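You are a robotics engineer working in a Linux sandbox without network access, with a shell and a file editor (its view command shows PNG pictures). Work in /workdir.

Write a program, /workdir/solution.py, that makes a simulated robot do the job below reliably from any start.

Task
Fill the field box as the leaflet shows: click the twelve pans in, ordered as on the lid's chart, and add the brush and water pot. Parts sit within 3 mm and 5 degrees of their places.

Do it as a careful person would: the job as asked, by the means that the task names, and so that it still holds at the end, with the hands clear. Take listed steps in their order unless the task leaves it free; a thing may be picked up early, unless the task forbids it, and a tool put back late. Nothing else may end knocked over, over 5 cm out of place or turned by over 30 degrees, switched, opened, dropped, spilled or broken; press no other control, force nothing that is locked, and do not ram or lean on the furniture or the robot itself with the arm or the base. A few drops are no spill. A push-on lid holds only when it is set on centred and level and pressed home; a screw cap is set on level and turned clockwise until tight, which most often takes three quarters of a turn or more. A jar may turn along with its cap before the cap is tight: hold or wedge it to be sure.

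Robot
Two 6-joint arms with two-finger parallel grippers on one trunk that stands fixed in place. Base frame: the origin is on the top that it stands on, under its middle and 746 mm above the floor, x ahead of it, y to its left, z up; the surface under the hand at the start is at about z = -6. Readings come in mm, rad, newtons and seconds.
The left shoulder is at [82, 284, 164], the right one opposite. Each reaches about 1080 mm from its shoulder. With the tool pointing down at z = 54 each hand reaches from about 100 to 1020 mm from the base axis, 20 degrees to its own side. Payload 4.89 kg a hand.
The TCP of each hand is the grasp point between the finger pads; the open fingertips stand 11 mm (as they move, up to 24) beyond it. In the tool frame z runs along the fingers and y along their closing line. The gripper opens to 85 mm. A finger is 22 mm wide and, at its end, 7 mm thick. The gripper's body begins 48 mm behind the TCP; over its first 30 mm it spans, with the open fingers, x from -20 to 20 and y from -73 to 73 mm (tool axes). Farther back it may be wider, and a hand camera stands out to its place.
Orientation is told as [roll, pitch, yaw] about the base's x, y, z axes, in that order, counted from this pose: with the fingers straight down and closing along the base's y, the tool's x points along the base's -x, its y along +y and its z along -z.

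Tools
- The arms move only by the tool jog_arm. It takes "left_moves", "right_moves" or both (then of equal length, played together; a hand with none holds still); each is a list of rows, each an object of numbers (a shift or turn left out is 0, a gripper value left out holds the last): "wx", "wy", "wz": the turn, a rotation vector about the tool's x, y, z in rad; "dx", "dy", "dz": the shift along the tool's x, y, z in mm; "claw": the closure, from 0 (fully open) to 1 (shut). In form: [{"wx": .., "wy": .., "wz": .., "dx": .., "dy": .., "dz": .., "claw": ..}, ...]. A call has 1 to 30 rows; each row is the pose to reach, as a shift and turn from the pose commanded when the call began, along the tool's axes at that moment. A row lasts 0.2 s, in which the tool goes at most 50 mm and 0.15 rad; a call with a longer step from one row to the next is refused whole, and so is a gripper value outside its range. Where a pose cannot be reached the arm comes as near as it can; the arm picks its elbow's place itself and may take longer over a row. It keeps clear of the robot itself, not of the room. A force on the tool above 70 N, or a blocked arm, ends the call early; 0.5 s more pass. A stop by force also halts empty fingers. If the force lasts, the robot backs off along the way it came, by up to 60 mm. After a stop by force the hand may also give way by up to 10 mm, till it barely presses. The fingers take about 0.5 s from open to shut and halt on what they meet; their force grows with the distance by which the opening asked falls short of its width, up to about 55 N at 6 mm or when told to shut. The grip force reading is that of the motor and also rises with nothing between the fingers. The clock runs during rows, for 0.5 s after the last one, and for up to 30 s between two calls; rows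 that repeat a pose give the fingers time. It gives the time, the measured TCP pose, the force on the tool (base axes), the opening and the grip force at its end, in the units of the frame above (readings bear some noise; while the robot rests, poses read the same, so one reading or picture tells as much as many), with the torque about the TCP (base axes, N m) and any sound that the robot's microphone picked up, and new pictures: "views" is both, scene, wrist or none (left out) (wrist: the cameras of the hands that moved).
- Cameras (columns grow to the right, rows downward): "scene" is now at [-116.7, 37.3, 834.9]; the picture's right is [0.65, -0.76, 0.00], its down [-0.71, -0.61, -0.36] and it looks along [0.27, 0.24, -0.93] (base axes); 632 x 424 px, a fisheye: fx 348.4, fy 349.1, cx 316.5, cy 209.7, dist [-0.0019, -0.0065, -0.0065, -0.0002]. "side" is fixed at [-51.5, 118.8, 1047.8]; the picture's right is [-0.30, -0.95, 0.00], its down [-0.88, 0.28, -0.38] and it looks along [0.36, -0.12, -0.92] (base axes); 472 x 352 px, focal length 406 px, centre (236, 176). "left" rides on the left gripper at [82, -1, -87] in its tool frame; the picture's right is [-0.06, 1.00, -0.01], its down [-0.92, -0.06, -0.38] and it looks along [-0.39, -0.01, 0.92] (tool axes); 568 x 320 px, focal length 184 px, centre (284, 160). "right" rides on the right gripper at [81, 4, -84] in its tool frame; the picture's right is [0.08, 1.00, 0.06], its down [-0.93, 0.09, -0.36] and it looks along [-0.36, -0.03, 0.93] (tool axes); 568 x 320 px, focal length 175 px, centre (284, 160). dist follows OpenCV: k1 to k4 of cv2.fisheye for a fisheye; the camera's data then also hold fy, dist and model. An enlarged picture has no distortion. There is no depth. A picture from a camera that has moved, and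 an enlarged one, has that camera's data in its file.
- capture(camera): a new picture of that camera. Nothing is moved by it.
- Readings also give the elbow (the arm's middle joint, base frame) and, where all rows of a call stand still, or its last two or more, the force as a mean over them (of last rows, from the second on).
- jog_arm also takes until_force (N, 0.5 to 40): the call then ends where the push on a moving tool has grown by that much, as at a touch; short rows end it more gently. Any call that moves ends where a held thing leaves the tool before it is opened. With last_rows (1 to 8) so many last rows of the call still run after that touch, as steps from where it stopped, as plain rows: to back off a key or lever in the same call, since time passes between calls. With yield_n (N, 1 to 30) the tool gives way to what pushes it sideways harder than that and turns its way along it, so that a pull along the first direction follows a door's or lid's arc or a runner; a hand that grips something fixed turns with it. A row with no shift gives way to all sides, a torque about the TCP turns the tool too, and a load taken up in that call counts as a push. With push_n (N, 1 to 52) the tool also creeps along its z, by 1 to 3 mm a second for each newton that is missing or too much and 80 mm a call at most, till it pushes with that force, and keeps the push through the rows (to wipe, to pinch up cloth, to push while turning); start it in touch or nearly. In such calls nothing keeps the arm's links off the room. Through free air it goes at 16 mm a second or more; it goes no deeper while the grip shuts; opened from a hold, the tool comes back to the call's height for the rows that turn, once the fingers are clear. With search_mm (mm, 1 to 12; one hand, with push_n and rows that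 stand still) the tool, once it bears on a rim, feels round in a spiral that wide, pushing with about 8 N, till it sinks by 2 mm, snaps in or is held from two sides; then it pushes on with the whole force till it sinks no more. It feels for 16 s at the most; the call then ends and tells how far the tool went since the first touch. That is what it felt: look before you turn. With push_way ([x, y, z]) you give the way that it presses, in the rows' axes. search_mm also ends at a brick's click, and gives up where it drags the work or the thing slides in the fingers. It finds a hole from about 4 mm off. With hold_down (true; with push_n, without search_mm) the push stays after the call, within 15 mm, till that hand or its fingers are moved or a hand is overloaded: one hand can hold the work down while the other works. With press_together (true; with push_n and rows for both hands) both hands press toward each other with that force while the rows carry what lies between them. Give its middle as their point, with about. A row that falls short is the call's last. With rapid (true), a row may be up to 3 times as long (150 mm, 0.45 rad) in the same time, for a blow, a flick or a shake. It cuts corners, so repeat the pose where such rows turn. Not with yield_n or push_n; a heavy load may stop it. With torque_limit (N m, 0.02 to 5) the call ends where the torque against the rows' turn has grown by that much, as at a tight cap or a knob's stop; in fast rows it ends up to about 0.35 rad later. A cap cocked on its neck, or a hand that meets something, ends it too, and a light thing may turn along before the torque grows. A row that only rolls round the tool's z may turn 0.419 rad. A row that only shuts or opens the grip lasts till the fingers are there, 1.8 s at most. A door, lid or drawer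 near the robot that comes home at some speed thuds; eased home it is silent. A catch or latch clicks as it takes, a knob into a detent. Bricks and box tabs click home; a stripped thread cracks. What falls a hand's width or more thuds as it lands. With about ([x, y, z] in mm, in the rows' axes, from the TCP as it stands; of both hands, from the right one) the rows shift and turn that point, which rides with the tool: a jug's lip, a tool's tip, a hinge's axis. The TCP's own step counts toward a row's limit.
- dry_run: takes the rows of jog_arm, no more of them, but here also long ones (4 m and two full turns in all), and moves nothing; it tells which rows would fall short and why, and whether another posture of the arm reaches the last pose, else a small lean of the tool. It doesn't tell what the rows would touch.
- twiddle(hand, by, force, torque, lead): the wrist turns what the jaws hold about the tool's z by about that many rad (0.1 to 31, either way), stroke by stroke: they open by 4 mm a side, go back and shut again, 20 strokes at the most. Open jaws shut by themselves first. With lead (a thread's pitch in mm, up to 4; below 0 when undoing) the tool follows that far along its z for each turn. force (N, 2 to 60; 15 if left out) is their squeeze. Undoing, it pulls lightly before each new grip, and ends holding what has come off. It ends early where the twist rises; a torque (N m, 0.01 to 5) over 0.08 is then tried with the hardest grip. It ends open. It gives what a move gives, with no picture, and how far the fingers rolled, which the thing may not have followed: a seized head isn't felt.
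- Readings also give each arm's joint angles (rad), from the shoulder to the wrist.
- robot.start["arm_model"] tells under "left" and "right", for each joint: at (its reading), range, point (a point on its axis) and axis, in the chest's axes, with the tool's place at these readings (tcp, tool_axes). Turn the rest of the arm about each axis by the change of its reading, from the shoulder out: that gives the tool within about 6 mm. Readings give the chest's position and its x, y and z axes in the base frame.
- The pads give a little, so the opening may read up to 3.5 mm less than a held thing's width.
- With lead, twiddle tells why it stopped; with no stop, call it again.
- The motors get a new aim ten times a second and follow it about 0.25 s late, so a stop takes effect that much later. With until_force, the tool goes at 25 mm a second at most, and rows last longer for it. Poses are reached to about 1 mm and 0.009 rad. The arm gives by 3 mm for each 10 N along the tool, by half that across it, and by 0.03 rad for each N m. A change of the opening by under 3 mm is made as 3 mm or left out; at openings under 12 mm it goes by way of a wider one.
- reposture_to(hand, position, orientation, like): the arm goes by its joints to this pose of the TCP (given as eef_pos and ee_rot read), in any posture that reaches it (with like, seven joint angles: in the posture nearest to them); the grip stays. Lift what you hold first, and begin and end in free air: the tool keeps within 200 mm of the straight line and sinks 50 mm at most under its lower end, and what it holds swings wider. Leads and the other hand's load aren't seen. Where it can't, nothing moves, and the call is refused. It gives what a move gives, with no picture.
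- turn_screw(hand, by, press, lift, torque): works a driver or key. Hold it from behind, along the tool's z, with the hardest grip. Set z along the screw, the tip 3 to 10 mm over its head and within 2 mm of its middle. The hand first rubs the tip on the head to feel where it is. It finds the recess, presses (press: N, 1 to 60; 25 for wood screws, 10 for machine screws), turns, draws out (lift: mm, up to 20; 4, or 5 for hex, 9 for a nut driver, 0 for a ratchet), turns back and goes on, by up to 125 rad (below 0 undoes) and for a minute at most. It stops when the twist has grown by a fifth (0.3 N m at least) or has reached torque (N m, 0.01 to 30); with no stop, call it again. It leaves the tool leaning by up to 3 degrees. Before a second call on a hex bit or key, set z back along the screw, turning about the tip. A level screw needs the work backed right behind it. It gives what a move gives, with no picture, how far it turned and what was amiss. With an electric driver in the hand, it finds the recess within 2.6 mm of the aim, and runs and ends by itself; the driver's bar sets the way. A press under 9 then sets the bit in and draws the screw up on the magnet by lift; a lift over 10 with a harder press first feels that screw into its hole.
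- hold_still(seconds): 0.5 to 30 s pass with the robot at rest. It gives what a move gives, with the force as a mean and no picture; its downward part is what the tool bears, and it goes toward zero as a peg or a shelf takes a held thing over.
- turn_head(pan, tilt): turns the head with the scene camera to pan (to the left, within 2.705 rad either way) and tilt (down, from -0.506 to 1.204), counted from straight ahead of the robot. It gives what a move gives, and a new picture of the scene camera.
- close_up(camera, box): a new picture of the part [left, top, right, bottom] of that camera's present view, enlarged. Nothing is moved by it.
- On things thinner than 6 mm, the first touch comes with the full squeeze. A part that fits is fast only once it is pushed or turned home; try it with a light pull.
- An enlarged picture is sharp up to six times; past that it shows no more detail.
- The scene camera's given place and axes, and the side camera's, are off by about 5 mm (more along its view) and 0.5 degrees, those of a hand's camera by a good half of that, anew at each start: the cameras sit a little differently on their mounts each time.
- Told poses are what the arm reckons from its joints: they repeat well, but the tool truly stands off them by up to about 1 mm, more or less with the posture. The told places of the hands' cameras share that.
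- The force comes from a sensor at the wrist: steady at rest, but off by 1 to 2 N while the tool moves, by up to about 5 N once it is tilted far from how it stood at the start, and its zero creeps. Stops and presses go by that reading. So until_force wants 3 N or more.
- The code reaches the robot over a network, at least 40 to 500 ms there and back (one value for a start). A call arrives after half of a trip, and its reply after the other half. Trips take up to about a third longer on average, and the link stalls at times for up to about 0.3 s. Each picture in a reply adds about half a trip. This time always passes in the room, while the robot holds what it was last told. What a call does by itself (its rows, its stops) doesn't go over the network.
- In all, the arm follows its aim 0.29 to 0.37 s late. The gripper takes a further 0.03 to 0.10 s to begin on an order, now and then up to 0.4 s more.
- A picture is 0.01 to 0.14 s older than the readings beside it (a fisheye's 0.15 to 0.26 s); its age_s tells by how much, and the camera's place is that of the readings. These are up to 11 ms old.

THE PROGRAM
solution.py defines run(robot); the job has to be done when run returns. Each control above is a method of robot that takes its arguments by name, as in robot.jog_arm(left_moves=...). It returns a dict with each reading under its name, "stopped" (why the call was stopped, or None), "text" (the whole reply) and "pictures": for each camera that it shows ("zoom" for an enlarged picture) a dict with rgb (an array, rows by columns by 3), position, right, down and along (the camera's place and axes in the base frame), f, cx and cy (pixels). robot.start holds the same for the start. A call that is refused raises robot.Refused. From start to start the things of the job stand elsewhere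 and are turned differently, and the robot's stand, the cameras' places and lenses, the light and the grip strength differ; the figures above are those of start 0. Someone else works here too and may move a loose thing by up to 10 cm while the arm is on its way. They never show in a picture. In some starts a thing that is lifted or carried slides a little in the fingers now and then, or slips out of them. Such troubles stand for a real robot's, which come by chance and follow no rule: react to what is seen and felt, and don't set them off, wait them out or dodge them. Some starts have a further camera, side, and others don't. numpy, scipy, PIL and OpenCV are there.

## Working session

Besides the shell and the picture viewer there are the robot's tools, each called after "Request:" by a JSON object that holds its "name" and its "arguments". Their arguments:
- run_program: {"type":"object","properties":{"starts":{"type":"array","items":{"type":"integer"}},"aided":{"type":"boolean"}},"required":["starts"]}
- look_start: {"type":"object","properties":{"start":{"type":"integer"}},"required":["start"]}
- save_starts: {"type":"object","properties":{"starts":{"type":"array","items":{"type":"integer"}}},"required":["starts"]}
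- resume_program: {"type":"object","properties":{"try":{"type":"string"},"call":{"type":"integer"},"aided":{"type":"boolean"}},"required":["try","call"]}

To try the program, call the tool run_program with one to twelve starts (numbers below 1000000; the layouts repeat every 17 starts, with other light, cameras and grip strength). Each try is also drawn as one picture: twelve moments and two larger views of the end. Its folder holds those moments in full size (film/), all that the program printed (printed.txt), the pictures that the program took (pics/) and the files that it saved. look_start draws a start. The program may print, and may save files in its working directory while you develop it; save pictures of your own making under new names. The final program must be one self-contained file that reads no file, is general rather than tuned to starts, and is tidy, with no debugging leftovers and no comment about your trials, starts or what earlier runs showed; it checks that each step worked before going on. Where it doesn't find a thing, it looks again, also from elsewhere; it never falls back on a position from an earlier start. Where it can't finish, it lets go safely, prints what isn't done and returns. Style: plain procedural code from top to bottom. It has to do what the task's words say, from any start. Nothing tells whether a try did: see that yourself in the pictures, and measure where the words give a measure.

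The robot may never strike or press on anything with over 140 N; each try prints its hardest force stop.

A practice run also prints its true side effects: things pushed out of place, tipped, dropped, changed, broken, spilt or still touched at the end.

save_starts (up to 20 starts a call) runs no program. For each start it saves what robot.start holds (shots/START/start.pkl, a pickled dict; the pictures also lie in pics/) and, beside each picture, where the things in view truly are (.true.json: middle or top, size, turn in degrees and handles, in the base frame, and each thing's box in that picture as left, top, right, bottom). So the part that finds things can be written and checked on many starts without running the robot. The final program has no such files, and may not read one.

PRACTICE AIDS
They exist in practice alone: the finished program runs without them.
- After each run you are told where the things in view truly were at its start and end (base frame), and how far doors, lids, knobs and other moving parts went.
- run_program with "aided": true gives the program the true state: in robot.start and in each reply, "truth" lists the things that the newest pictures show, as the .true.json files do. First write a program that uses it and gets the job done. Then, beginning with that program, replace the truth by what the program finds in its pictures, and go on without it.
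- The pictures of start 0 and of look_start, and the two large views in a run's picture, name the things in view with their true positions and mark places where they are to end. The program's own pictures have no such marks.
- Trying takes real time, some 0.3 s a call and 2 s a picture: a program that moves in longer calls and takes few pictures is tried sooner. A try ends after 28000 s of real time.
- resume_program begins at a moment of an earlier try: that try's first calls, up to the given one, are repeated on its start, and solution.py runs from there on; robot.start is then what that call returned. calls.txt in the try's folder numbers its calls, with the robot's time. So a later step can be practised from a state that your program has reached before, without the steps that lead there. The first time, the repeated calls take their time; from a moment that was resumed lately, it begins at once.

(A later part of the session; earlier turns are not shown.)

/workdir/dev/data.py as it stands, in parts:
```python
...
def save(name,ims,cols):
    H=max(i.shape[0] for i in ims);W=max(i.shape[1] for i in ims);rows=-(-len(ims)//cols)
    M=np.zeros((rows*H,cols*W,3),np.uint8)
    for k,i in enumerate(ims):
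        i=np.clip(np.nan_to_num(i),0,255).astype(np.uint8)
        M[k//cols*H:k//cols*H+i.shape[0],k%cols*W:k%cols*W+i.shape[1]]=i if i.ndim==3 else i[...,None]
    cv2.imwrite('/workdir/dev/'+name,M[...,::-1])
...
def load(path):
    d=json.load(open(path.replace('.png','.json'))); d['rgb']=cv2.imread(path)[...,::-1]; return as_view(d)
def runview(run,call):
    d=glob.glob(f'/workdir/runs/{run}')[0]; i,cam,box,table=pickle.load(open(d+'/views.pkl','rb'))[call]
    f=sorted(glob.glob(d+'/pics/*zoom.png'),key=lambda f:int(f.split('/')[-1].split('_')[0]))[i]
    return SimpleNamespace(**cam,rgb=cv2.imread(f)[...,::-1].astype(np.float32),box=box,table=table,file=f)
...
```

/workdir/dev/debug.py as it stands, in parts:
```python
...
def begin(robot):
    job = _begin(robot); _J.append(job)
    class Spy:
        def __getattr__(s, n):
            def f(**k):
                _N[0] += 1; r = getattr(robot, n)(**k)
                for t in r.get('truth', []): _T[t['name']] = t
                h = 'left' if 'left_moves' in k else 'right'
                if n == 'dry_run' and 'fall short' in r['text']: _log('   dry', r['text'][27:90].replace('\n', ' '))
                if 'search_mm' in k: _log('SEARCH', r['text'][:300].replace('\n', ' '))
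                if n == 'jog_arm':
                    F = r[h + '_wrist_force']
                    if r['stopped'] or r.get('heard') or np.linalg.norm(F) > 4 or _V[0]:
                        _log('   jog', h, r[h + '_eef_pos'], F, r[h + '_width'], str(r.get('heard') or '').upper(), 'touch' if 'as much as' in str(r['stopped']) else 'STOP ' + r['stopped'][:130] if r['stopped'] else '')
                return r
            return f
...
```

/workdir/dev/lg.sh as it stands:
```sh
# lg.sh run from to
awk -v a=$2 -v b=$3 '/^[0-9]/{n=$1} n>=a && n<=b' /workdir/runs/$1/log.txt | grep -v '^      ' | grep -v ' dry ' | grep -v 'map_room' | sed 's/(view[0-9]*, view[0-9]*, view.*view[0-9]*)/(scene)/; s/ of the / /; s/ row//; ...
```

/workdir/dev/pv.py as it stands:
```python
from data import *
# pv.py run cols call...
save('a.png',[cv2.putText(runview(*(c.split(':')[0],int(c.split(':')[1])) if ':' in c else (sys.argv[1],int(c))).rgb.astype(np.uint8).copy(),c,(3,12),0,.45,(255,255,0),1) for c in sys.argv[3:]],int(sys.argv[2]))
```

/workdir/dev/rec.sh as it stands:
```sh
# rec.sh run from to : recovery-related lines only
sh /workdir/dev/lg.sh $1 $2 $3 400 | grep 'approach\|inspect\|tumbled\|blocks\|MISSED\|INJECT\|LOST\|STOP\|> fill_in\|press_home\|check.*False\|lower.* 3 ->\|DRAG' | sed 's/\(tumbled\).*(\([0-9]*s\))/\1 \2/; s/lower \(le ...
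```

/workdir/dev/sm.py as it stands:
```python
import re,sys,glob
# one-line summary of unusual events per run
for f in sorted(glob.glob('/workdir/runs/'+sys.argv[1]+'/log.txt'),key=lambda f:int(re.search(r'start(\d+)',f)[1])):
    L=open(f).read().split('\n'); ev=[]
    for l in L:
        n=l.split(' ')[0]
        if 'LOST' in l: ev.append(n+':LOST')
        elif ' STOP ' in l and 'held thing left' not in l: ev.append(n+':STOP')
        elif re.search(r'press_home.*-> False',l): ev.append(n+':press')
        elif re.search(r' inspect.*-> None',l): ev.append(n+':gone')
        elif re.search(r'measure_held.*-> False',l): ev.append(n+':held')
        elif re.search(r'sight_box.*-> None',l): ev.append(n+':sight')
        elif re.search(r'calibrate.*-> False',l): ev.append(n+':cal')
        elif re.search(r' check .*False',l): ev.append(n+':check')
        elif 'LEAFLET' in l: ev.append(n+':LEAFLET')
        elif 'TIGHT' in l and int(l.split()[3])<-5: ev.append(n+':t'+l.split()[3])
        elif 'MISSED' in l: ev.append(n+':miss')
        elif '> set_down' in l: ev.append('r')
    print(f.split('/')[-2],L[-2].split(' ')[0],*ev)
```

```bash
cd /workdir; cp -r dev/src dev/src_v4; python3 dev/sm.py '033*'; for r in runs/033*; do echo $r $(awk '{print $4}' $r/calls.txt | sort | uniq -c | tr -s ' \n' ' '); grep '> fill_in' $r/log.txt | awk '{printf "%s ", $1}'; echo; grep -B8 'press_home  water' $r/log.txt | grep ' lower' | tail -1 | awk '{print "pot",$NF}'; done; grep -h -B12 LEAFLET runs/033*/log.txt | grep -v '^     \| dry \|fit ' | cut -c1-170
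```

```text
033_start3 998 240:sight 240:LOST r r 810:sight 810:LOST
033_start4 643 68:LEAFLET r
033_start5 1017 r r r r r r r
033_start7 591
033_start8 1010 78:sight 78:LOST r 119:LOST r r r r 486:sight 486:LOST r r r
033_start10 745 r r 505:sight 505:LOST r
runs/033_start10 141 close_up 232 dry_run 373 jog_arm 1 turn_head
61 123 158 193 226 259 294 358 410 548 599 631 663 693 
pot 5.67
runs/033_start3 158 close_up 409 dry_run 432 jog_arm 1 turn_head
61 99 138 179 221 289 329 365 405 440 481 518 657 849 
pot 10.95
runs/033_start4 135 close_up 170 dry_run 339 jog_arm 1 turn_head
61 95 129 162 194 226 281 315 350 388 451 492 526 593 
pot 4.58
runs/033_start5 148 close_up 486 dry_run 384 jog_arm 1 turn_head
61 90 121 181 212 344 373 402 435 467 498 527 664 966 
pot 6.58
runs/033_start7 133 close_up 107 dry_run 352 jog_arm 1 turn_head
61 97 131 168 204 238 276 315 351 390 427 461 498 537 
pot 4.72
runs/033_start8 186 close_up 371 dry_run 455 jog_arm 1 turn_head
61 263 297 328 360 598 627 661 697 730 761 796 827 958 
pot 4.36
61 > fill_in  pan 1 of the back row
64 approach  pan 1 of the back row pan[463.1 -155.0 12.9 0.000 0.000 1.404]#0:0.04/0.23 ERR primro [1.1 -0.0 2.5] 0 tilt 0 -> grip right w31 yaw 1.40 lean 0 slide 0 sp 10
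68 LEAFLET MOVED [600.0, -58.0, 132.0] [601.0, -57.0, 132.0]
```

```bash
cd /workdir; awk '/^[0-9]/{n=$1} n>=10 && n<=74' runs/033_start4/log.txt | grep -v '^      \|fit ' | sed 's/(view[0-9]*, view.*view[0-9]*)/(scene)/' | cut -c1-150; sed -n '62,72p' runs/033_start4/calls.txt | tr '\n' ';'; sh dev/rec.sh 033_start8 61 263 120; sh dev/rec.sh 033_start3 657 850 120
```

```text
13 map_room  (scene) -> None [508.0 -62.0 0.0](([520.0 600.0 0.0], [-0.1 1.0 0.0]), ([520.0 -644.0 0.0], [0.1 -1.0 -0.0]))9577 (4.0s)
13 find_box  -> True [286.0 -54.0 0.0 -1.361 1.060] (12.7s)
16 follow_box  (view16) 0 (0.88, 0.94, 1.00, 1.06, 1.12) -> True [286.0 -56.0 0.0 -1.326 1.060] 
16 sight_box  left 1.57 230 85 -> view16 [286.4 -55.6 0.0 -1.348 1.043] 
19 follow_box  (view19) 0 (0.88, 0.94, 1.00, 1.06, 1.12) -> True [284.4 -61.6 0.0 -1.348 1.060] 
19 sight_box  left 0 100 85 -> view19 [283.8 -61.1 0.0 -1.350 1.055] 
23 follow_box  (view23) 0 (0.88, 0.94, 1.00, 1.06, 1.12) -> True [281.8 -53.1 0.0 -1.350 1.060] 
23 sight_box  left 3.14 100 85 -> view23 [282.2 -53.0 0.0 -1.347 1.054] 
27    jog left [280.1, -45.3, 28.5] [0.2, 0.2, 0.5] 0.0  touch
27 lower  left [280.1 -45.0 11.6 0.000 0.000 1.803] 1.20 -> 16.90  
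31 follow_box  (view31) 0 (0.88, 0.94, 1.00, 1.06, 1.12) -> True [282.2 -53.0 0.0 -1.347 1.060] 
31 sight_box  left 3.14 100 85 -> view31 [282.1 -53.1 0.0 -1.348 1.055] 
31 calibrate  left -> True [282.9 -57.1 5.1 -1.338 1.031][0.3 0.0 -2.0 0.008 0.001 -0.010] (3.5s)
36 follow_box  (view36) 0 (0.88, 0.94, 1.00, 1.06, 1.12) -> True [282.9 -55.1 5.1 -1.303 1.000] 
36 sight_box  right 1.57 230 85 -> view36 [282.5 -55.0 5.1 -1.344 1.032] 
39 follow_box  (view39) 0 (0.88, 0.94, 1.00, 1.06, 1.12) -> True [284.5 -57.0 5.1 -1.344 1.060] 
39 sight_box  right 0 100 85 -> view39 [284.8 -55.3 5.1 -1.344 1.033] 
43 follow_box  (view43) 0 (0.88, 0.94, 1.00, 1.06, 1.12) -> True [280.8 -57.3 5.1 -1.344 1.060] 
43 sight_box  right 3.14 100 85 -> view43 [282.5 -57.7 5.1 -1.344 1.033] 
47    jog right [280.7, -44.0, 28.6] [0.1, -0.3, 0.5] 0.0  touch
47 lower  right [280.9 -44.4 13.5 0.000 0.000 1.793] 1.20 -> 15.12  
51 follow_box  (view51) 0 (0.88, 0.94, 1.00, 1.06, 1.12) -> True [280.5 -57.7 5.1 -1.344 1.060] 
51 sight_box  right 3.14 100 85 -> view51 [282.5 -57.8 5.1 -1.344 1.035] 
51 calibrate  right -> True [283.7 -56.5 5.2 -1.349 1.031][-0.4 1.2 0.5 0.002 -0.005 0.003] (3.5s)
61 map_room  (scene) -> None [509.5 -71.0 -1.0](([520.0 598.0 -1.0], [-0.1 1.0 0.0]), ([520.0 -638.0 -1.0], [0.1 -1.0 -0.0]))9628 (4.2s)
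61 follow_box  (scene) -> True [283.7 -56.5 5.2 -1.349 1.031] 
61 notice (view54) 15 
61 > fill_in  pan 1 of the back row
64 approach  pan 1 of the back row pan[463.1 -155.0 12.9 0.000 0.000 1.404]#0:0.04/0.23 ERR primro [1.1 -0.0 2.5] 0 tilt 0 -> grip right w31 yaw 1.40 
68 LEAFLET MOVED [600.0, -58.0, 132.0] [601.0, -57.0, 132.0]
70 notice (view70) 1 
70 inspect  right pan[463.1 -155.0 12.9 0.000 0.000 1.404]#0:0.04/0.23 ERR primro [1.1 -0.0 2.5] 0 tilt 0 -> pan[463.0 -154.6 10.1 0.000 0.000 1.397]#
72 approach  pan 1 of the back row pan[463.0 -154.6 10.1 0.000 0.000 1.397]#0:0.08/0.21 ERR primro [1.0 0.4 -0.3] 0 tilt 0 -> grip right w31 yaw 1.40 
74 lower  right [463.7 -150.6 28.4 0.000 0.000 1.397] 3 -> -0.44  
62 138.1 s dry_run;63 143.7 s jog_arm;64 145.3 s jog_arm;65 145.8 s dry_run;66 148.3 s jog_arm;67 148.8 s close_up;68 149.4 s dry_run;69 151.9 s jog_arm;70 152.3 s close_up;71 153.3 s dry_run;72 155.6 s jog_arm;61 > fill_in pan 1 back
70 I pan[468.0 -179.9 4.2 0 0 1.931]#0:0.10/0.25 E[-0.0 1.1 -0.1] 1 tilt 0 
72 a right w31 -1.21 l0 s0 sp 10 True 
74 lower 469.4 -183.6 > 0.24 
78 jog right [336.6, 48.1, 80.2] [0.4, -0.3, 0.2] 27.3 STOP stopped in 22 (right hand): the held thing left the tool; th
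78 LOST pan [336.6 48.1 80.2 0.003 0 1.243] from [468.0 -179.9 4.2 0 0 1.931] boxXY [20.1 3.6 80.9]
89 blocks (87) 124 (back[346.7 -11.3 17.0 0.028 -0.492 1.476] E[-2.2 2.2 4.3] 180 tilt 152, 0.54)
89 blocks (88) 313 (back[350.3 -11.9 9.2 -0.029 -0.505 1.505] E[1.6 1.6 -3.4] -179 tilt 152, 0.57)
89 notice_tumbled 2s TRUE [('primr', [349.0, -11.0, 8.0], 152)]
108 blocks (scene) 245 (back[348.0 -12.7 13.0 -0.058 -0.467 1.518] E[-0.5 0.7 0.2] -178 tilt 152, 0.39)
108 I back[348.0 -12.7 13.0 -0.058 -0.467 1.518] E[-0.5 0.7 0.2] -178 tilt 152 (4.6s)
110 a right w31 -1.64 l-0.35 s-11 sp 10 False 
112 lower 347.2 -8.1 > 0.16 
119 jog right [271.7, -18.3, 90.7] [0.9, 0.0, -0.5] 27.6 STOP stopped in 4 (right hand): the held thing left the tool; t
119 LOST back [271.7 -18.3 90.7 0.026 -0.155 -1.608] from [348.0 -12.7 13.0 -0.058 -0.467 1.518] boxXY [91.5 -55.7 91.4]
129 blocks (123) 38 (back[324.2 28.5 17.3 0.440 0.186 0.329] E[-2.4 6.3 5.5] 16 tilt 164, 0.30)
129 blocks (124) 8 (back[320.0 2.4 17.2 -0.337 -0.273 -0.082] E[-3.8 -23.4 5.4] -8 tilt 164, 0.28)
129 blocks (127) 80 (back[325.5 25.0 16.0 0.102 0.290 0.112] E[-1.0 1.4 3.9] 3 tilt 164, 0.56)
129 blocks (128) 184 (back[321.9 2.4 12.5 -0.270 -0.270 -0.074] E[-1.8 -23.1 0.5] -7 tilt 164, 0.29)
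129 notice_tumbled 3s TRUE [('primr', [325.0, 24.0, 7.0], 164)]
147 blocks (scene) 245 (back[326.6 23.4 11.1 0.025 0.148 0.049] E[0.8 -0.5 -1.2] -0 tilt 164, 0.36)
147 I back[326.6 23.4 11.1 0.025 0.148 0.049] E[0.8 -0.5 -1.2] -0 tilt 164 (4.6s)
149 a left w31 -3.08 l-0.35 s11 sp 10 False 
151 lower 322.1 22.7 > -0.48 
159 lower 212.3 80.1 > 5.37 
180 blocks (scene) 245 (back[219.9 79.9 5.2 0.019 0.087 0.029] E[0.4 -0.0 0.9] 1 tilt 180, 0.36)
180 I back[219.9 79.9 5.2 0 0 0.029] E[0.9 -0.1 0.9] 1 tilt 180 (4.6s)
182 a left w31 0.03 l-0.35 s-5 sp 10 True 
184 lower 211.3 79.6 > 0.06 
195 lower 216.2 119.8 > 6.75 
215 blocks (scene) 245 (flank[195.3 119.6 13.3 0.015 -0.018 0.001] E[-0.5 0.7 0.6] -180 tilt 90, 0.41)
215 I flank[195.3 119.6 13.3 0 0 0.001] E[-0.7 0.6 0.6] -180 tilt 90 (4.9s)
217 a left w31 0.00 l-0.35 s-5 sp 10 True 
219 lower 186.7 119.6 > 0.39 
230 lower 435.5 299.9 > 13.11 
240 I pan[410.6 299.8 10.5 0 0 0.007]#0:0.10/0.23 E[-0.4 0.8 0.2] 0 tilt 0 
242 a left w31 0.01 l0 s0 sp 10 True 
244 lower 406.6 299.8 > 0.47 
257 press True 
263 > fill_in pan 2 back
657 > fill_in brush
731 I brush[136.6 282.1 15.7 0 0.012 5.869] E[-0.1 0.7 -0.6] -1 tilt 0 
785 a left w12 2.73 l-0.35 s-45 sp 10 False 
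787 lower 181.7 262.4 > -0.24 
792 lower 440.7 251.6 > 5.22 
802 I brush[441.6 300.3 1.5 0 -0.015 4.705] E[0.4 0.3 -0.2] -0 tilt 0 
804 a left w12 1.56 l0 s0 sp 10 True 
806 lower 441.5 292.7 > -0.17 
810 jog left [324.7, 208.5, 82.4] [0.0, 0.5, -0.2] 8.4 STOP stopped in 6 (left hand): the held thing left the tool; the 
810 LOST brush [324.7 208.5 82.4 -0.003 0.007 1.516] from [441.6 300.3 1.5 0 -0.015 4.705] boxXY [-127.1 87.8 81.1]
829 I brush[351.8 284.8 9.2 0 -0.013 4.700] E[-0.5 -0.3 -1.6] 0 tilt 3 
831 a left w12 -1.58 l0 s0 sp 10 True 
833 lower 351.7 277.1 > -0.40 
843 press True 
849 > fill_in water pot
```

```bash
cd /workdir; sh dev/rec.sh 033_start5 212 344 110; sh dev/rec.sh 033_start5 527 966 110; sh dev/rec.sh 033_start8 827 958 110
```

```text
212 > fill_in pan 5 back
264 I pan[261.5 516.3 1.3 0 0 2.497]#4:0.04/0.31 E[0.5 0.3 -1.1] 0 tilt 0 
304 a left w31 -0.64 l0.35 s0 sp 10 False 
306 lower 264.4 514.2 > 0.00 
311 lower 443.4 -0.1 > 5.25 
321 I pan[441.7 -0.5 1.1 0 0 0.011]#4:0.03/0.31 E[1.7 0.5 -1.3] 1 tilt 0 
323 a left w31 0.01 l0 s0 sp 10 True 
325 lower 445.7 -0.4 > 0.06 
338 press True 
344 > fill_in pan 6 back
527 > fill_in pan 6 front
585 I pan[97.6 240.4 2.6 0 0 2.062]#11:0.06/0.40 E[0.6 0.4 0.2] 1 tilt 0 
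625 a left w31 -1.08 l0.35 s0 sp 10 False 
627 lower 99.3 237.2 > 0.41 
632 lower 443.6 -0.4 > 6.34 
642 I pan[439.7 -0.4 2.6 0 0 0.004]#11:0.02/0.32 E[0.7 0.6 0.2] 0 tilt 0 
644 a left w31 0.00 l0 s0 sp 10 True 
646 lower 439.7 -0.4 > 0.73 
658 press True 
664 > fill_in brush
771 I brush[135.1 328.0 12.9 0 0.114 6.227] E[0.7 0.8 0.5] -0 tilt 7 
848 a left w12 -0.06 l0.7 s45 sp 10 False 
850 lower 188.9 325.0 > -0.34 
855 lower 331.3 -100.0 > 12.32 
867 I brush[279.5 -100.0 3.9 0 -0.006 -0.002] E[0.3 -0.1 0.0] -0 tilt 0 
869 a right w12 -0.00 l0 s45 sp 10 False 
871 lower 324.4 -100.1 > -0.00 
876 lower 299.8 -115.2 > 12.74 
886 I brush[300.0 -159.9 4.5 0 0 1.579] E[-0.1 0.9 0.5] 0 tilt 0 
888 a right w12 1.58 l0 s45 sp 10 False 
890 lower 299.7 -114.9 > -0.57 
895 lower 274.8 -120.1 > 12.81 
905 I brush[320.1 -119.7 4.4 0 0.002 3.149] E[0.3 0.1 0.3] 0 tilt 0 
907 a right w12 -3.13 l0 s45 sp 10 False 
909 lower 275.1 -120.1 > 0.25 
914 lower 294.9 -179.7 > 12.59 
924 I brush[340.4 -179.5 5.3 0 0.013 3.142] E[-0.3 0.4 1.0] 0 tilt 0 
926 a right w12 -3.14 l0 s45 sp 10 False 
928 lower 295.2 -179.6 > -0.03 
933 lower 275.2 -80.2 > 13.07 
943 I brush[319.6 -80.3 5.0 0 0.013 3.144] E[-0.1 -0.3 0.8] 0 tilt 0 
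945 a right w12 -3.14 l0 s0 sp 10 True 
947 lower 311.3 -80.3 > 0.51 
959 press True 
966 > fill_in water pot
827 > fill_in brush
871 I brush[174.0 254.4 5.4 0 -0.106 0.263] E[-0.2 0.8 0.6] 1 tilt 94 
916 a left w12 -2.88 l-0.35 s-45 sp 10 False 
918 lower 218.5 266.5 > 0.47 
926 lower 219.8 108.9 > 7.27 
936 I brush[219.4 60.1 -0.0 0 -0.010 1.566] E[-0.5 0.8 0.2] 1 tilt 90 
938 a left w12 -1.58 l0 s0 sp 10 True 
940 lower 219.4 67.9 > 0.29 
951 press True 
958 > fill_in water pot
```

Request:
{"name": "run_program", "arguments": {"starts": [11,12,13,14,15,16], "aided": true}}

```text
start 11: the program crashed; ended at 1721 s after 1027 calls; force stops 1, the hardest at 70 N; side effects: none; picture: runs/034_start11/film.png
truly, at the start (base frame, mm): field box middle [296.0, -84.0, 1.0], turned -88.0 degrees; travel brush middle [280.0, 295.0, -3.0], turned 178.0 degrees; steel water pot middle [42.0, -159.0, 8.0], turned -167.0 degrees; primrose paint pan middle [345.0, -501.0, -4.0], turned 97.0 degrees; marigold paint pan middle [279.0, 147.0, 2.0], turned 1.0 degrees; vermilion paint pan middle [392.0, -286.0, 2.0], turned 156.0 degrees; magenta paint pan middle [384.0, -338.0, 2.0], turned 28.0 degrees; violet paint pan middle [291.0, -313.0, 2.0], turned -1.0 degrees; cobalt paint pan middle [347.0, -271.0, 2.0], turned 65.0 degrees; turquoise paint pan middle [212.0, 187.0, 2.0], turned 159.0 degrees; leaf green paint pan middle [342.0, 112.0, 2.0], turned 135.0 degrees; buff paint pan middle [440.0, -182.0, -4.0], turned 84.0 degrees; sepia paint pan middle [171.0, -181.0, -4.0], turned 90.0 degrees; slate paint pan middle [360.0, 213.0, 2.0], turned -107.0 degrees; lamp black paint pan middle [457.0, 81.0, -4.0], turned -170.0 degrees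; field box leaflet middle [594.0, -100.0, 123.0], turned -93.0 degrees
truly, at the end (base frame, mm): field box middle [296.0, -84.0, 1.0], turned -88.0 degrees; travel brush middle [280.0, 295.0, -3.0], turned 178.0 degrees; steel water pot middle [42.0, -159.0, 8.0], turned -167.0 degrees; primrose paint pan middle [323.0, 2.0, 2.0], turned -88.0 degrees; marigold paint pan middle [324.0, -22.0, 2.0], turned -88.0 degrees; vermilion paint pan middle [325.0, -46.0, 2.0], turned 92.0 degrees; magenta paint pan middle [326.0, -69.0, 2.0], turned 92.0 degrees; violet paint pan middle [327.0, -93.0, 2.0], turned 92.0 degrees; cobalt paint pan middle [327.0, -117.0, 2.0], turned 92.0 degrees; turquoise paint pan middle [263.0, -1.0, 2.0], turned 92.0 degrees; leaf green paint pan middle [264.0, -24.0, 2.0], turned 92.0 degrees; buff paint pan middle [294.0, -32.0, 1.0], turned -2.0 degrees; sepia paint pan middle [265.0, -71.0, 2.0], turned -88.0 degrees; slate paint pan middle [360.0, 213.0, 2.0], turned -107.0 degrees; lamp black paint pan middle [457.0, 81.0, -4.0], turned -170.0 degrees; field box lid middle [424.0, -54.0, -6.0], turned to 180.0 degrees (shut 0.0, open 180.0)
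truly, parts that move: field box lid turns from 0 (shut) to 180 (open) degrees: 180 at the start, 180 to 180 on the way, 180 at the end
Traceback (most recent call last):
  File "solution.py", line 1339, in attempt
    step(job, *details)
    ~~~~^^^^^^^^^^^^^^^
  File "solution.py", line 1389, in g
    t = _time.process_time(); r = fn(*a, **k); t = _time.process_time() - t
                                  ~~^^^^^^^^^
  File "solution.py", line 1308, in fill_in
    raise RuntimeError(f'the {part.name} would not go in')
RuntimeError: the pan 3 of the front row would not go in

During handling of the above exception, another exception occurred:

Traceback (most recent call last):
  File "solution.py", line 1436, in run
    try: _run(robot)
         ~~~~^^^^^^^
  File "solution.py", line 1353, in run
    attempt(job, fill_in, part)
    ~~~~~~~^^^^^^^^^^^^^^^^^^^^
  File "solution.py", line 1341, in attempt
    except (RuntimeError, job.robot.Refused) as trouble:
TypeError: catching classes that do not inherit from BaseException is not allowed

start 12: the program ran to its end; ended at 1469 s after 1083 calls; force stops 0; side effects: none; picture: runs/034_start12/film.png
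truly, at the start (base frame, mm): field box middle [252.0, -36.0, 1.0], turned -82.0 degrees; travel brush middle [334.0, 266.0, 6.0], turned 71.0 degrees; steel water pot middle [277.0, -453.0, 7.0], turned -7.0 degrees; primrose paint pan middle [172.0, -261.0, -4.0], turned -145.0 degrees; marigold paint pan middle [334.0, 170.0, 2.0], turned 55.0 degrees; vermilion paint pan middle [298.0, -203.0, 3.0], turned 124.0 degrees; magenta paint pan middle [328.0, -244.0, 3.0], turned -48.0 degrees; violet paint pan middle [59.0, 82.0, -4.0], turned 36.0 degrees; cobalt paint pan middle [276.0, 210.0, 2.0], turned -85.0 degrees; turquoise paint pan middle [112.0, 61.0, -4.0], turned -23.0 degrees; leaf green paint pan middle [387.0, -280.0, 3.0], turned 27.0 degrees; buff paint pan middle [396.0, -124.0, -4.0], turned -93.0 degrees; sepia paint pan middle [270.0, 382.0, -4.0], turned 93.0 degrees; slate paint pan middle [388.0, -215.0, 3.0], turned -169.0 degrees; lamp black paint pan middle [426.0, 201.0, -4.0], turned 96.0 degrees; field box leaflet middle [593.0, -23.0, 124.0], turned -87.0 degrees
truly, at the end (base frame, mm): field box middle [255.0, -28.0, 1.0], turned -84.0 degrees; travel brush middle [253.0, -5.0, 8.0], turned -84.0 degrees; steel water pot middle [264.0, -112.0, 12.0], turned 0.0 degrees; primrose paint pan middle [276.0, 56.0, 2.0], turned -84.0 degrees; marigold paint pan middle [278.0, 33.0, 2.0], turned -84.0 degrees; vermilion paint pan middle [281.0, 11.0, 2.0], turned 96.0 degrees; magenta paint pan middle [283.0, -12.0, 2.0], turned 95.0 degrees; violet paint pan middle [285.0, -34.0, 2.0], turned -84.0 degrees; cobalt paint pan middle [287.0, -57.0, 2.0], turned -84.0 degrees; turquoise paint pan middle [219.0, 50.0, 2.0], turned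 -85.0 degrees; leaf green paint pan middle [221.0, 27.0, 2.0], turned 96.0 degrees; buff paint pan middle [223.0, 5.0, 2.0], turned -84.0 degrees; sepia paint pan middle [225.0, -18.0, 2.0], turned -84.0 degrees; slate paint pan middle [228.0, -40.0, 2.0], turned -84.0 degrees; lamp black paint pan middle [230.0, -63.0, 2.0], turned 95.0 degrees
truly, parts that move: field box lid turns from 0 (shut) to 180 (open) degrees: 180 at the start, 180 to 180 on the way, 180 at the end
The field box is filled.

start 13: the program ran to its end; ended at 871 s after 804 calls; force stops 0; side effects: none; picture: runs/034_start13/film.png
truly, at the start (base frame, mm): field box middle [243.0, -18.0, 9.0], turned -91.0 degrees; travel brush middle [289.0, 414.0, 10.0], turned 65.0 degrees; steel water pot middle [212.0, -320.0, 21.0], turned -75.0 degrees; primrose paint pan middle [482.0, -286.0, 4.0], turned 21.0 degrees; marigold paint pan middle [308.0, 255.0, 10.0], turned -26.0 degrees; vermilion paint pan middle [402.0, -275.0, 10.0], turned -160.0 degrees; magenta paint pan middle [240.0, 296.0, 10.0], turned 147.0 degrees; violet paint pan middle [224.0, 168.0, 10.0], turned -92.0 degrees; cobalt paint pan middle [299.0, 167.0, 10.0], turned -90.0 degrees; turquoise paint pan middle [270.0, -273.0, 10.0], turned -139.0 degrees; leaf green paint pan middle [285.0, -213.0, 10.0], turned -176.0 degrees; buff paint pan middle [360.0, -124.0, 4.0], turned -152.0 degrees; sepia paint pan middle [113.0, 142.0, 4.0], turned 155.0 degrees; slate paint pan middle [367.0, -206.0, 10.0], turned 70.0 degrees; lamp black paint pan middle [343.0, 185.0, 10.0], turned 62.0 degrees; field box leaflet middle [567.0, -31.0, 132.0], turned -93.0 degrees
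truly, at the end (base frame, mm): field box middle [243.0, -13.0, 9.0], turned -93.0 degrees; travel brush middle [245.0, 13.0, 16.0], turned -93.0 degrees; steel water pot middle [240.0, -99.0, 20.0], turned -77.0 degrees; primrose paint pan middle [276.0, 68.0, 10.0], turned 87.0 degrees; marigold paint pan middle [275.0, 45.0, 10.0], turned -93.0 degrees; vermilion paint pan middle [274.0, 22.0, 10.0], turned -93.0 degrees; magenta paint pan middle [273.0, -1.0, 10.0], turned -92.0 degrees; violet paint pan middle [272.0, -24.0, 10.0], turned 87.0 degrees; cobalt paint pan middle [271.0, -47.0, 10.0], turned -93.0 degrees; turquoise paint pan middle [218.0, 70.0, 10.0], turned -93.0 degrees; leaf green paint pan middle [217.0, 47.0, 10.0], turned -92.0 degrees; buff paint pan middle [216.0, 25.0, 10.0], turned -92.0 degrees; sepia paint pan middle [215.0, 2.0, 10.0], turned 88.0 degrees; slate paint pan middle [214.0, -21.0, 10.0], turned 88.0 degrees; lamp black paint pan middle [213.0, -44.0, 10.0], turned -92.0 degrees
truly, parts that move: field box lid turns from 0 (shut) to 180 (open) degrees: 180 at the start, 180 to 180 on the way, 180 at the end
The field box is filled.

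start 14: the program ran to its end; ended at 1430 s after 910 calls; force stops 1, the hardest at 70 N; side effects: none; picture: runs/034_start14/film.png
truly, at the start (base frame, mm): field box middle [298.0, -99.0, 7.0], turned -90.0 degrees; travel brush middle [180.0, 263.0, 17.0], turned 147.0 degrees; steel water pot middle [55.0, -163.0, 15.0], turned -177.0 degrees; primrose paint pan middle [464.0, -411.0, 2.0], turned 41.0 degrees; marigold paint pan middle [361.0, 129.0, 9.0], turned 93.0 degrees; vermilion paint pan middle [344.0, 264.0, 9.0], turned -105.0 degrees; magenta paint pan middle [398.0, -342.0, 8.0], turned -18.0 degrees; violet paint pan middle [394.0, 322.0, 2.0], turned -21.0 degrees; cobalt paint pan middle [316.0, 132.0, 9.0], turned 15.0 degrees; turquoise paint pan middle [388.0, -301.0, 8.0], turned 88.0 degrees; leaf green paint pan middle [331.0, -367.0, 8.0], turned 104.0 degrees; buff paint pan middle [478.0, -283.0, 2.0], turned 35.0 degrees; sepia paint pan middle [148.0, 66.0, 2.0], turned -106.0 degrees; slate paint pan middle [323.0, -291.0, 8.0], turned -112.0 degrees; lamp black paint pan middle [473.0, 126.0, 2.0], turned 67.0 degrees; field box leaflet middle [625.0, -70.0, 129.0], turned -85.0 degrees
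truly, at the end (base frame, mm): field box middle [238.0, -59.0, 7.0], turned -99.0 degrees; travel brush middle [243.0, -30.0, 16.0], turned -98.0 degrees; steel water pot middle [224.0, -151.0, 20.0], turned 175.0 degrees; primrose paint pan middle [283.0, 24.0, 9.0], turned 81.0 degrees; marigold paint pan middle [279.0, 0.0, 9.0], turned 81.0 degrees; vermilion paint pan middle [276.0, -25.0, 9.0], turned 81.0 degrees; magenta paint pan middle [272.0, -49.0, 9.0], turned 81.0 degrees; violet paint pan middle [268.0, -74.0, 9.0], turned -99.0 degrees; cobalt paint pan middle [264.0, -98.0, 9.0], turned 82.0 degrees; turquoise paint pan middle [221.0, 34.0, 9.0], turned 82.0 degrees; leaf green paint pan middle [217.0, 9.0, 9.0], turned 82.0 degrees; buff paint pan middle [213.0, -15.0, 9.0], turned 81.0 degrees; sepia paint pan middle [209.0, -40.0, 9.0], turned 81.0 degrees; slate paint pan middle [206.0, -64.0, 9.0], turned -99.0 degrees; lamp black paint pan middle [202.0, -89.0, 9.0], turned -99.0 degrees
truly, parts that move: field box lid turns from 0 (shut) to 180 (open) degrees: 180 at the start, 180 to 180 on the way, 180 at the end
The field box is filled.

start 15: the program ran to its end; ended at 1052 s after 720 calls; force stops 0; side effects: none; picture: runs/034_start15/film.png
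truly, at the start (base frame, mm): field box middle [294.0, 56.0, 0.0], turned -92.0 degrees; travel brush middle [335.0, 457.0, -4.0], turned -35.0 degrees; steel water pot middle [441.0, -137.0, 7.0], turned -40.0 degrees; primrose paint pan middle [408.0, -69.0, -4.0], turned -120.0 degrees; marigold paint pan middle [280.0, 337.0, 1.0], turned 123.0 degrees; vermilion paint pan middle [339.0, -182.0, 2.0], turned -170.0 degrees; magenta paint pan middle [280.0, -237.0, 2.0], turned -179.0 degrees; violet paint pan middle [296.0, 253.0, 1.0], turned -135.0 degrees; cobalt paint pan middle [256.0, 393.0, 1.0], turned -153.0 degrees; turquoise paint pan middle [370.0, 273.0, 1.0], turned -150.0 degrees; leaf green paint pan middle [320.0, -229.0, 2.0], turned 98.0 degrees; buff paint pan middle [226.0, -301.0, 2.0], turned 90.0 degrees; sepia paint pan middle [484.0, 248.0, -4.0], turned -100.0 degrees; slate paint pan middle [255.0, -154.0, 2.0], turned -152.0 degrees; lamp black paint pan middle [137.0, 150.0, -4.0], turned 53.0 degrees; field box leaflet middle [617.0, 85.0, 123.0], turned -95.0 degrees
truly, at the end (base frame, mm): field box middle [294.0, 55.0, 0.0], turned -91.0 degrees; travel brush middle [295.0, 82.0, 8.0], turned -91.0 degrees; steel water pot middle [292.0, -32.0, 12.0], turned 49.0 degrees; primrose paint pan middle [326.0, 137.0, 2.0], turned -91.0 degrees; marigold paint pan middle [325.0, 114.0, 2.0], turned 89.0 degrees; vermilion paint pan middle [325.0, 91.0, 2.0], turned -91.0 degrees; magenta paint pan middle [324.0, 67.0, 2.0], turned -91.0 degrees; violet paint pan middle [323.0, 44.0, 2.0], turned 89.0 degrees; cobalt paint pan middle [323.0, 21.0, 2.0], turned -92.0 degrees; turquoise paint pan middle [267.0, 138.0, 2.0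], turned -91.0 degrees; leaf green paint pan middle [266.0, 115.0, 2.0], turned -91.0 degrees; buff paint pan middle [266.0, 92.0, 2.0], turned 89.0 degrees; sepia paint pan middle [265.0, 69.0, 2.0], turned 89.0 degrees; slate paint pan middle [265.0, 46.0, 2.0], turned -92.0 degrees; lamp black paint pan middle [264.0, 23.0, 2.0], turned 89.0 degrees; field box leaflet middle [618.0, 85.0, 123.0], turned -95.0 degrees
truly, parts that move: field box lid turns from 0 (shut) to 180 (open) degrees: 180 at the start, 180 to 180 on the way, 180 at the end
The field box is filled.

start 16: the program ran to its end; ended at 909 s after 665 calls; force stops 0; side effects: none; picture: runs/034_start16/film.png
truly, at the start (base frame, mm): field box middle [294.0, -60.0, 6.0], turned -84.0 degrees; travel brush middle [248.0, 137.0, 12.0], turned -162.0 degrees; steel water pot middle [354.0, -345.0, 20.0], turned 64.0 degrees; primrose paint pan middle [395.0, -152.0, 1.0], turned 44.0 degrees; marigold paint pan middle [288.0, 227.0, 8.0], turned -40.0 degrees; vermilion paint pan middle [407.0, -293.0, 8.0], turned -58.0 degrees; magenta paint pan middle [243.0, 193.0, 8.0], turned -52.0 degrees; violet paint pan middle [361.0, 161.0, 8.0], turned -66.0 degrees; cobalt paint pan middle [331.0, -292.0, 8.0], turned -59.0 degrees; turquoise paint pan middle [405.0, -237.0, 8.0], turned -85.0 degrees; leaf green paint pan middle [327.0, -254.0, 8.0], turned -82.0 degrees; buff paint pan middle [504.0, -232.0, 1.0], turned 21.0 degrees; sepia paint pan middle [119.0, -36.0, 1.0], turned 122.0 degrees; slate paint pan middle [285.0, 292.0, 8.0], turned 122.0 degrees; lamp black paint pan middle [283.0, 399.0, 1.0], turned 69.0 degrees; field box leaflet middle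 [622.0, -3.0, 129.0], turned -87.0 degrees
truly, at the end (base frame, mm): field box middle [293.0, -59.0, 6.0], turned -84.0 degrees; travel brush middle [290.0, -32.0, 15.0], turned -84.0 degrees; steel water pot middle [303.0, -152.0, 19.0], turned 159.0 degrees; primrose paint pan middle [316.0, 32.0, 8.0], turned 96.0 degrees; marigold paint pan middle [318.0, 8.0, 8.0], turned -84.0 degrees; vermilion paint pan middle [321.0, -17.0, 8.0], turned 96.0 degrees; magenta paint pan middle [323.0, -42.0, 8.0], turned -84.0 degrees; violet paint pan middle [326.0, -66.0, 8.0], turned -84.0 degrees; cobalt paint pan middle [328.0, -91.0, 8.0], turned 95.0 degrees; turquoise paint pan middle [253.0, 26.0, 8.0], turned -84.0 degrees; leaf green paint pan middle [255.0, 1.0, 8.0], turned -84.0 degrees; buff paint pan middle [258.0, -23.0, 8.0], turned 96.0 degrees; sepia paint pan middle [260.0, -48.0, 8.0], turned 96.0 degrees; slate paint pan middle [263.0, -73.0, 8.0], turned 96.0 degrees; lamp black paint pan middle [265.0, -97.0, 8.0], turned 96.0 degrees
truly, parts that move: field box lid turns from 0 (shut) to 180 (open) degrees: 180 at the start, 180 to 180 on the way, 180 at the end
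The field box is filled.
```

```bash
cd /workdir; sed -i 's/^    class Spy:/    class Spy:\n        Refused = robot.Refused/' dev/debug.py; python3 dev/sm.py '034*' | cut -c1-400; sh dev/rec.sh 034_start11 380 720 125 | awk '/fill_in pan 3 front/{p=1} p' | head -40; grep -h -B7 -A3 'STOP' runs/034_start14/log.txt | grep -v ' dry \|^   ' | cut -c1-130 | head -40
```

```text
034_start11 1027 53:STOP r r 433:sight 433:LOST 467:miss 492:miss 515:miss 539:miss 564:miss 588:miss 613:miss 637:miss 661:miss 685:miss 708:miss 732:miss 756:miss 780:miss 804:miss 828:miss 853:miss 878:miss 903:miss 927:miss 951:miss 976:miss 1002:miss 1027:miss
034_start12 1081 r r 443:sight 443:LOST r r r 856:held r r r 897:LOST
034_start13 802 r 255:press 370:press 371:LOST
034_start14 908 37:cal 104:sight 104:cal 134:STOP 602:gone 602:miss r r r r r
034_start15 718 r 417:LEAFLET 527:miss 546:gone 546:miss 690:STOP
034_start16 663 338:miss 356:gone 356:miss 434:miss 449:miss r r
417 > fill_in pan 3 front
425 I pan[440.1 -181.6 1.1 0 0 1.463]#9:0.06/0.23 E[0.1 0.4 -0.1] -0 tilt 0 
427 a right w30 1.46 l0 s0 sp 10 True 
429 lower 440.1 -181.6 > 0.41 
433 jog right [294.9, -52.1, 76.0] [-0.4, 0.5, -0.9] 26.5 STOP stopped in 9 (right hand): the held thing left the tool; the c
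433 LOST pan [294.9 -52.1 76.0 -0.005 0.002 1.601] from [440.1 -181.6 1.1 0 0 1.463] boxXY [-6.4 0.1 79.8]
443 blocks (437) 540 (flank[318.9 19.2 12.9 -0.383 0.228 1.506] E[-0.7 15.0 2.3] 174 tilt 0, 0.37)
443 blocks (438) 978 (flank[289.9 -31.8 13.2 -0.160 -0.188 -0.247] E[-1.7 -2.7 1.0] -3 tilt 167, 0.42)
443 blocks (441) 310 (flank[326.7 19.7 11.2 -0.223 0.251 1.556] E[5.7 15.4 0.2] 177 tilt 0, 0.33)
443 blocks (442) 1300 (flank[447.4 -159.6 12.5 0.163 0.326 0.046] E[117.3 -41.2 1.6] -89 tilt 0, 0.29)
443 blocks (443) 356 (back[348.8 -477.1 5.8 -0.345 0.052 1.371] E[23.5 -360.7 -1.1] -13 tilt 0, 0.30)
443 notice_tumbled 9s TRUE [('buff ', [293.0, -31.0, 3.0], 167)]
461 blocks (scene) 245 (back[293.3 -31.3 7.2 0.065 0.082 -0.197] E[-0.0 0.1 -0.9] -0 tilt 167, 0.33)
461 I back[293.3 -31.3 7.2 0 0 -0.197] E[0.3 -0.3 -1.0] -0 tilt 167 (4.4s)
463 a right w19 -1.77 l-0.7 s11 sp 4 False 
465 lower 292.5 -35.6 > 6.94 
467 MISSED
486 blocks (scene) 245 (back[293.8 -31.5 7.8 0.020 0.136 -0.172] E[0.2 -0.3 -0.4] -1 tilt 168, 0.36)
486 I back[293.8 -31.5 7.8 0.020 0.136 -0.172] E[0.2 -0.3 -0.4] -1 tilt 168 (4.7s)
488 a right w30 -0.18 l-0.35 s-5 sp 10 True 
490 lower 287.9 -30.9 > 3.33 
492 MISSED
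509 blocks (scene) 245 (back[293.8 -31.9 7.4 0.040 0.089 -0.138] E[0.3 0.4 -0.8] -1 tilt 168, 0.31)
509 I back[293.8 -31.9 7.4 0 0 -0.138] E[0.8 0.1 -0.8] -1 tilt 168 (4.6s)
511 a right w19 1.43 l0.35 s-11 sp 4 False 
513 lower 292.8 -39.0 > 6.52 
515 MISSED
533 blocks (scene) 245 (back[294.4 -32.4 7.9 0.052 0.272 -0.099] E[0.0 0.0 -0.1] 0 tilt 168, 0.37)
533 I back[294.4 -32.4 7.9 0.052 0.272 -0.099] E[0.0 0.0 -0.1] 0 tilt 168 (4.5s)
535 a right w30 3.03 l0.35 s11 sp 10 False 
537 lower 285.3 -32.5 > 2.32 
539 MISSED
558 blocks (scene) 245 (back[293.3 -32.8 6.0 0.082 -0.073 -0.075] E[-0.3 -0.4 -0.2] -2 tilt 180, 0.48)
558 I back[293.3 -32.8 6.0 0 0 -0.075] E[-0.7 -0.8 -0.2] -2 tilt 180 (4.4s)
560 a right w30 -0.08 l0.7 s11 sp 4 False 
562 lower 310.5 -34.1 > 8.03 
564 MISSED
582 blocks (scene) 245 (back[294.1 -32.5 6.2 0.027 0.003 -0.042] E[0.1 -0.4 -0.0] -0 tilt 180, 0.32)
582 I back[294.1 -32.5 6.2 0 0 -0.042] E[0.1 -0.5 -0.0] -0 tilt 180 (4.5s)
584 a right w30 -0.04 l-0.7 s-5 sp 4 True 
117 sight_box  right 1.57 230 85 -> view117 [241.7 -36.3 -3.8 -1.682 1.074] 
120 follow_box  (view120) 0 (0.88, 0.94, 1.00, 1.06, 1.12) -> True [243.7 -42.3 -3.8 -1.682 1.120] 
120 sight_box  right 0 100 85 -> view120 [244.4 -42.9 -3.8 -1.682 1.095] 
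124 follow_box  (view124) 0 (0.88, 0.94, 1.00, 1.06, 1.12) -> True [234.4 -34.9 -3.8 -1.682 1.120] 
127 follow_box  (view127) -> True [232.4 -36.9 -3.8 -1.682 1.120] 
130 follow_box  (view130) 0 (0.88, 0.94, 1.00, 1.06, 1.12) -> True [236.4 -34.9 -3.8 -1.682 1.120] 
130 sight_box  right 3.14 100 85 -> view130 [237.4 -36.8 -3.8 -1.681 1.093] (2.2s)
134    jog right [242.0, -27.0, 26.6] [0.4, 0.2, -0.1] 0.0  STOP stopped in row 10 (right hand): the force on the tool passed its 
134 lower  right [242.3 -27.3 10.7 0.000 0.000 1.447] 1.20 -> 15.88  
138 follow_box  (view138) 0 (0.88, 0.94, 1.00, 1.06, 1.12) -> True [235.4 -34.8 -3.8 -1.681 1.120] 
138 sight_box  right 3.14 100 85 -> view138 [237.1 -36.6 -3.8 -1.681 1.096] 
```

```bash
cd /workdir; sh dev/lg.sh 034_start14 10 140 130 | grep -v follow_box | head -50; sh dev/lg.sh 034_start11 20 58 130 | grep 'jog\|lower\|calib'; cd dev; python3 pv.py 034_start11 3 451 455 458 461 572 582 
```

```text
13 find_box -> True [292.0 -62.0 0.0 -1.571 1.060] (13.6s)
16 sight_box left 1.57 230 85 -> view16 [295.8 -72.1 0.0 -1.565 1.065] 
19 sight_box left 0 100 85 -> view19 [296.0 -71.7 0.0 -1.566 1.077] 
23 sight_box left 3.14 100 85 -> view23 [298.2 -71.5 0.0 -1.565 1.076] 
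27 jog left [296.9, -59.1, 35.3] [-0.1, -0.1, 0.2] 0.0 touch
27 lower left [297.0 -59.0 12.4 0 0 1.581] 1.20 -> 22.91 
37 sight_box left 3.14 100 85 -> view37 [242.0 -41.0 0.0 -1.685 1.075] (2.1s)
37 calibrate left -> False [242.0 -41.0 0.0 -1.685 1.075]None (4.9s)
47 find_box -> True [236.0 -32.0 0.0 -1.676 1.060] (12.1s)
50 sight_box left 1.57 230 85 -> view50 [239.4 -41.0 0.0 -1.686 1.065] 
53 sight_box left 0 100 85 -> view53 [239.6 -40.2 0.0 -1.686 1.077] 
57 sight_box left 3.14 100 85 -> view57 [241.9 -40.9 0.0 -1.686 1.076] 
61 jog left [241.9, -28.3, 25.9] [-0.4, -0.2, 1.2] 0.0 touch
61 lower left [242.1 -28.0 12.2 0 0 1.456] 1.20 -> 13.71 
71 sight_box left 3.14 100 85 -> view71 [241.8 -40.8 0.0 -1.685 1.076] (2.2s)
71 calibrate left -> True [240.7 -40.5 2.5 -1.685 1.049][2.5 1.1 2.8 0 -0.005 -0.002] (5.0s)
76 sight_box right 1.57 230 85 -> view76 [240.6 -35.9 2.5 -1.682 1.054] 
79 sight_box right 0 100 85 -> view79 [244.7 -39.9 2.5 -1.682 1.057] 
104 sight_box right 3.14 100 85 -> None [234.7 -37.9 2.5 -1.682 1.060] (5.6s)
104 calibrate right -> False [234.7 -37.9 2.5 -1.682 1.060]None (7.2s)
114 find_box -> True [238.0 -32.0 -3.8 -1.676 1.060] (12.8s)
117 sight_box right 1.57 230 85 -> view117 [241.7 -36.3 -3.8 -1.682 1.074] 
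120 sight_box right 0 100 85 -> view120 [244.4 -42.9 -3.8 -1.682 1.095] 
130 sight_box right 3.14 100 85 -> view130 [237.4 -36.8 -3.8 -1.681 1.093] (2.2s)
134 jog right [242.0, -27.0, 26.6] [0.4, 0.2, -0.1] 0.0 STOP stopped in 10 (right hand): the force on the tool passed its limit at
134 lower right [242.3 -27.3 10.7 0 0 1.447] 1.20 -> 15.88 
138 sight_box right 3.14 100 85 -> view138 [237.1 -36.6 -3.8 -1.681 1.096] 
138 calibrate right -> True [240.7 -39.8 3.2 -1.694 1.048][-2.4 0.7 0.9 -0 -0.007 0.011] (4.6s)
33 jog left [294.9, -47.1, 19.4] [-0.2, 0.4, 0.7] 0.0 touch
33 lower left [294.6 -46.8 3.6 0 0 1.605] 1.20 -> 15.79 
37 calibrate left -> True [295.0 -58.8 -4.0 -1.536 1.002][2.7 2.0 -0.6 0.007 -0 -0.004] (5.2s)
53 jog right [294.6, -46.7, 19.6] [0.0, -0.2, 1.0] 0.0 STOP stopped in 12 (right hand): the force on the tool passed its limit at 
53 lower right [295.0 -46.6 5.9 0 0 1.603] 1.20 -> 13.67 
57 calibrate right -> True [295.4 -58.6 -3.8 -1.539 1.001][-0.1 2.5 2.3 0.002 -0.002 -0.002] (3.5s)Traceback (most recent call last):
  File "/workdir/dev/pv.py", line 3, in <module>
    save('a.png',[cv2.putText(runview(*(c.split(':')[0],int(c.split(':')[1])) if ':' in c else (sys.argv[1],int(c))).rgb.astype(np.uint8).copy(),c,(3,12),0,.45,(255,255,0),1) for c in sys.argv[3:]],int(sys.argv[2]))
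                              ~~~~~~~^^^^^^^^^^^^^^^^^^^^^^^^^^^^^^^^^^^^^^^^^^^^^^^^^^^^^^^^^^^^^^^^^^^^^^^^^^^^^^^
  File "/workdir/dev/data.py", line 23, in runview
    d=glob.glob(f'/workdir/runs/{run}')[0]; i,cam,box,table=pickle.load(open(d+'/views.pkl','rb'))[call]
                                                            ~~~~~~~~~~~~~~~~~~~~~~~~~~~~~~~~~~~~~~^^^^^^
KeyError: 455
```

View /workdir/dev/a.png

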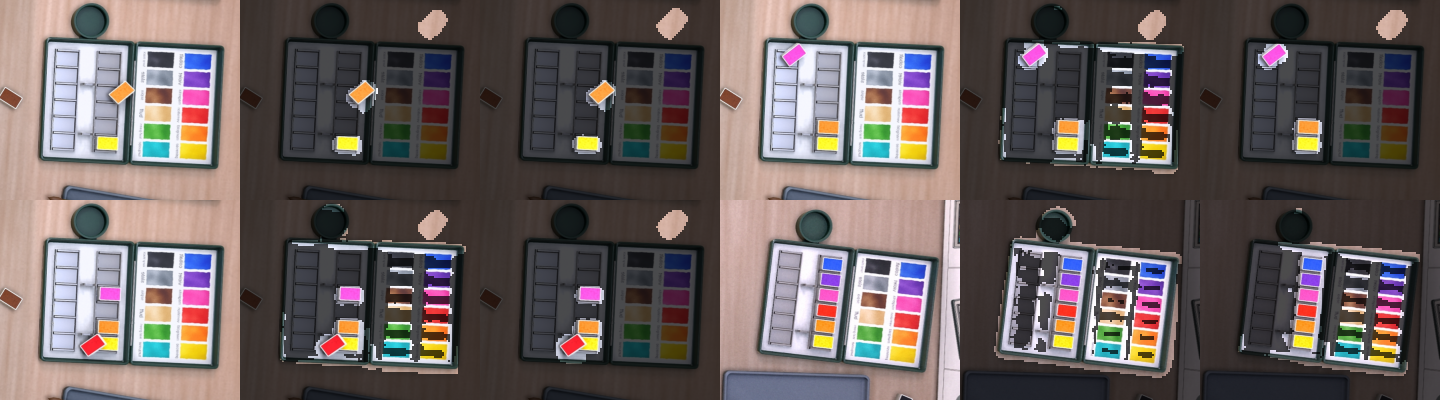

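```bash
cd /workdir/dev; cat > pv.py <<'E'
from data import *
# pv.py run cols call...
def one(c):
    run,c=c.split(':') if ':' in c else (sys.argv[1],c)
    V=pickle.load(open(glob.glob(f'/workdir/runs/{run}')[0]+'/views.pkl','rb')); k=min(V,key=lambda k:abs(k-int(c)))
    im=runview(run,k).rgb.astype(np.uint8).copy()
    if im.shape[0]>330: im=cv2.resize(im,None,fx=320/im.shape[0],fy=320/im.shape[0],interpolation=cv2.INTER_AREA)
    return cv2.putText(im,f'{run[4:]} {k}',(3,12),0,.45,(255,255,0),1)
save('a.png',[one(c) for c in sys.argv[3:]],int(sys.argv[2]))
E
python3 pv.py 034_start11 3 451 461 582 034_start14:83 034_start14:124 034_start14:130
```

```text
(no output)
```

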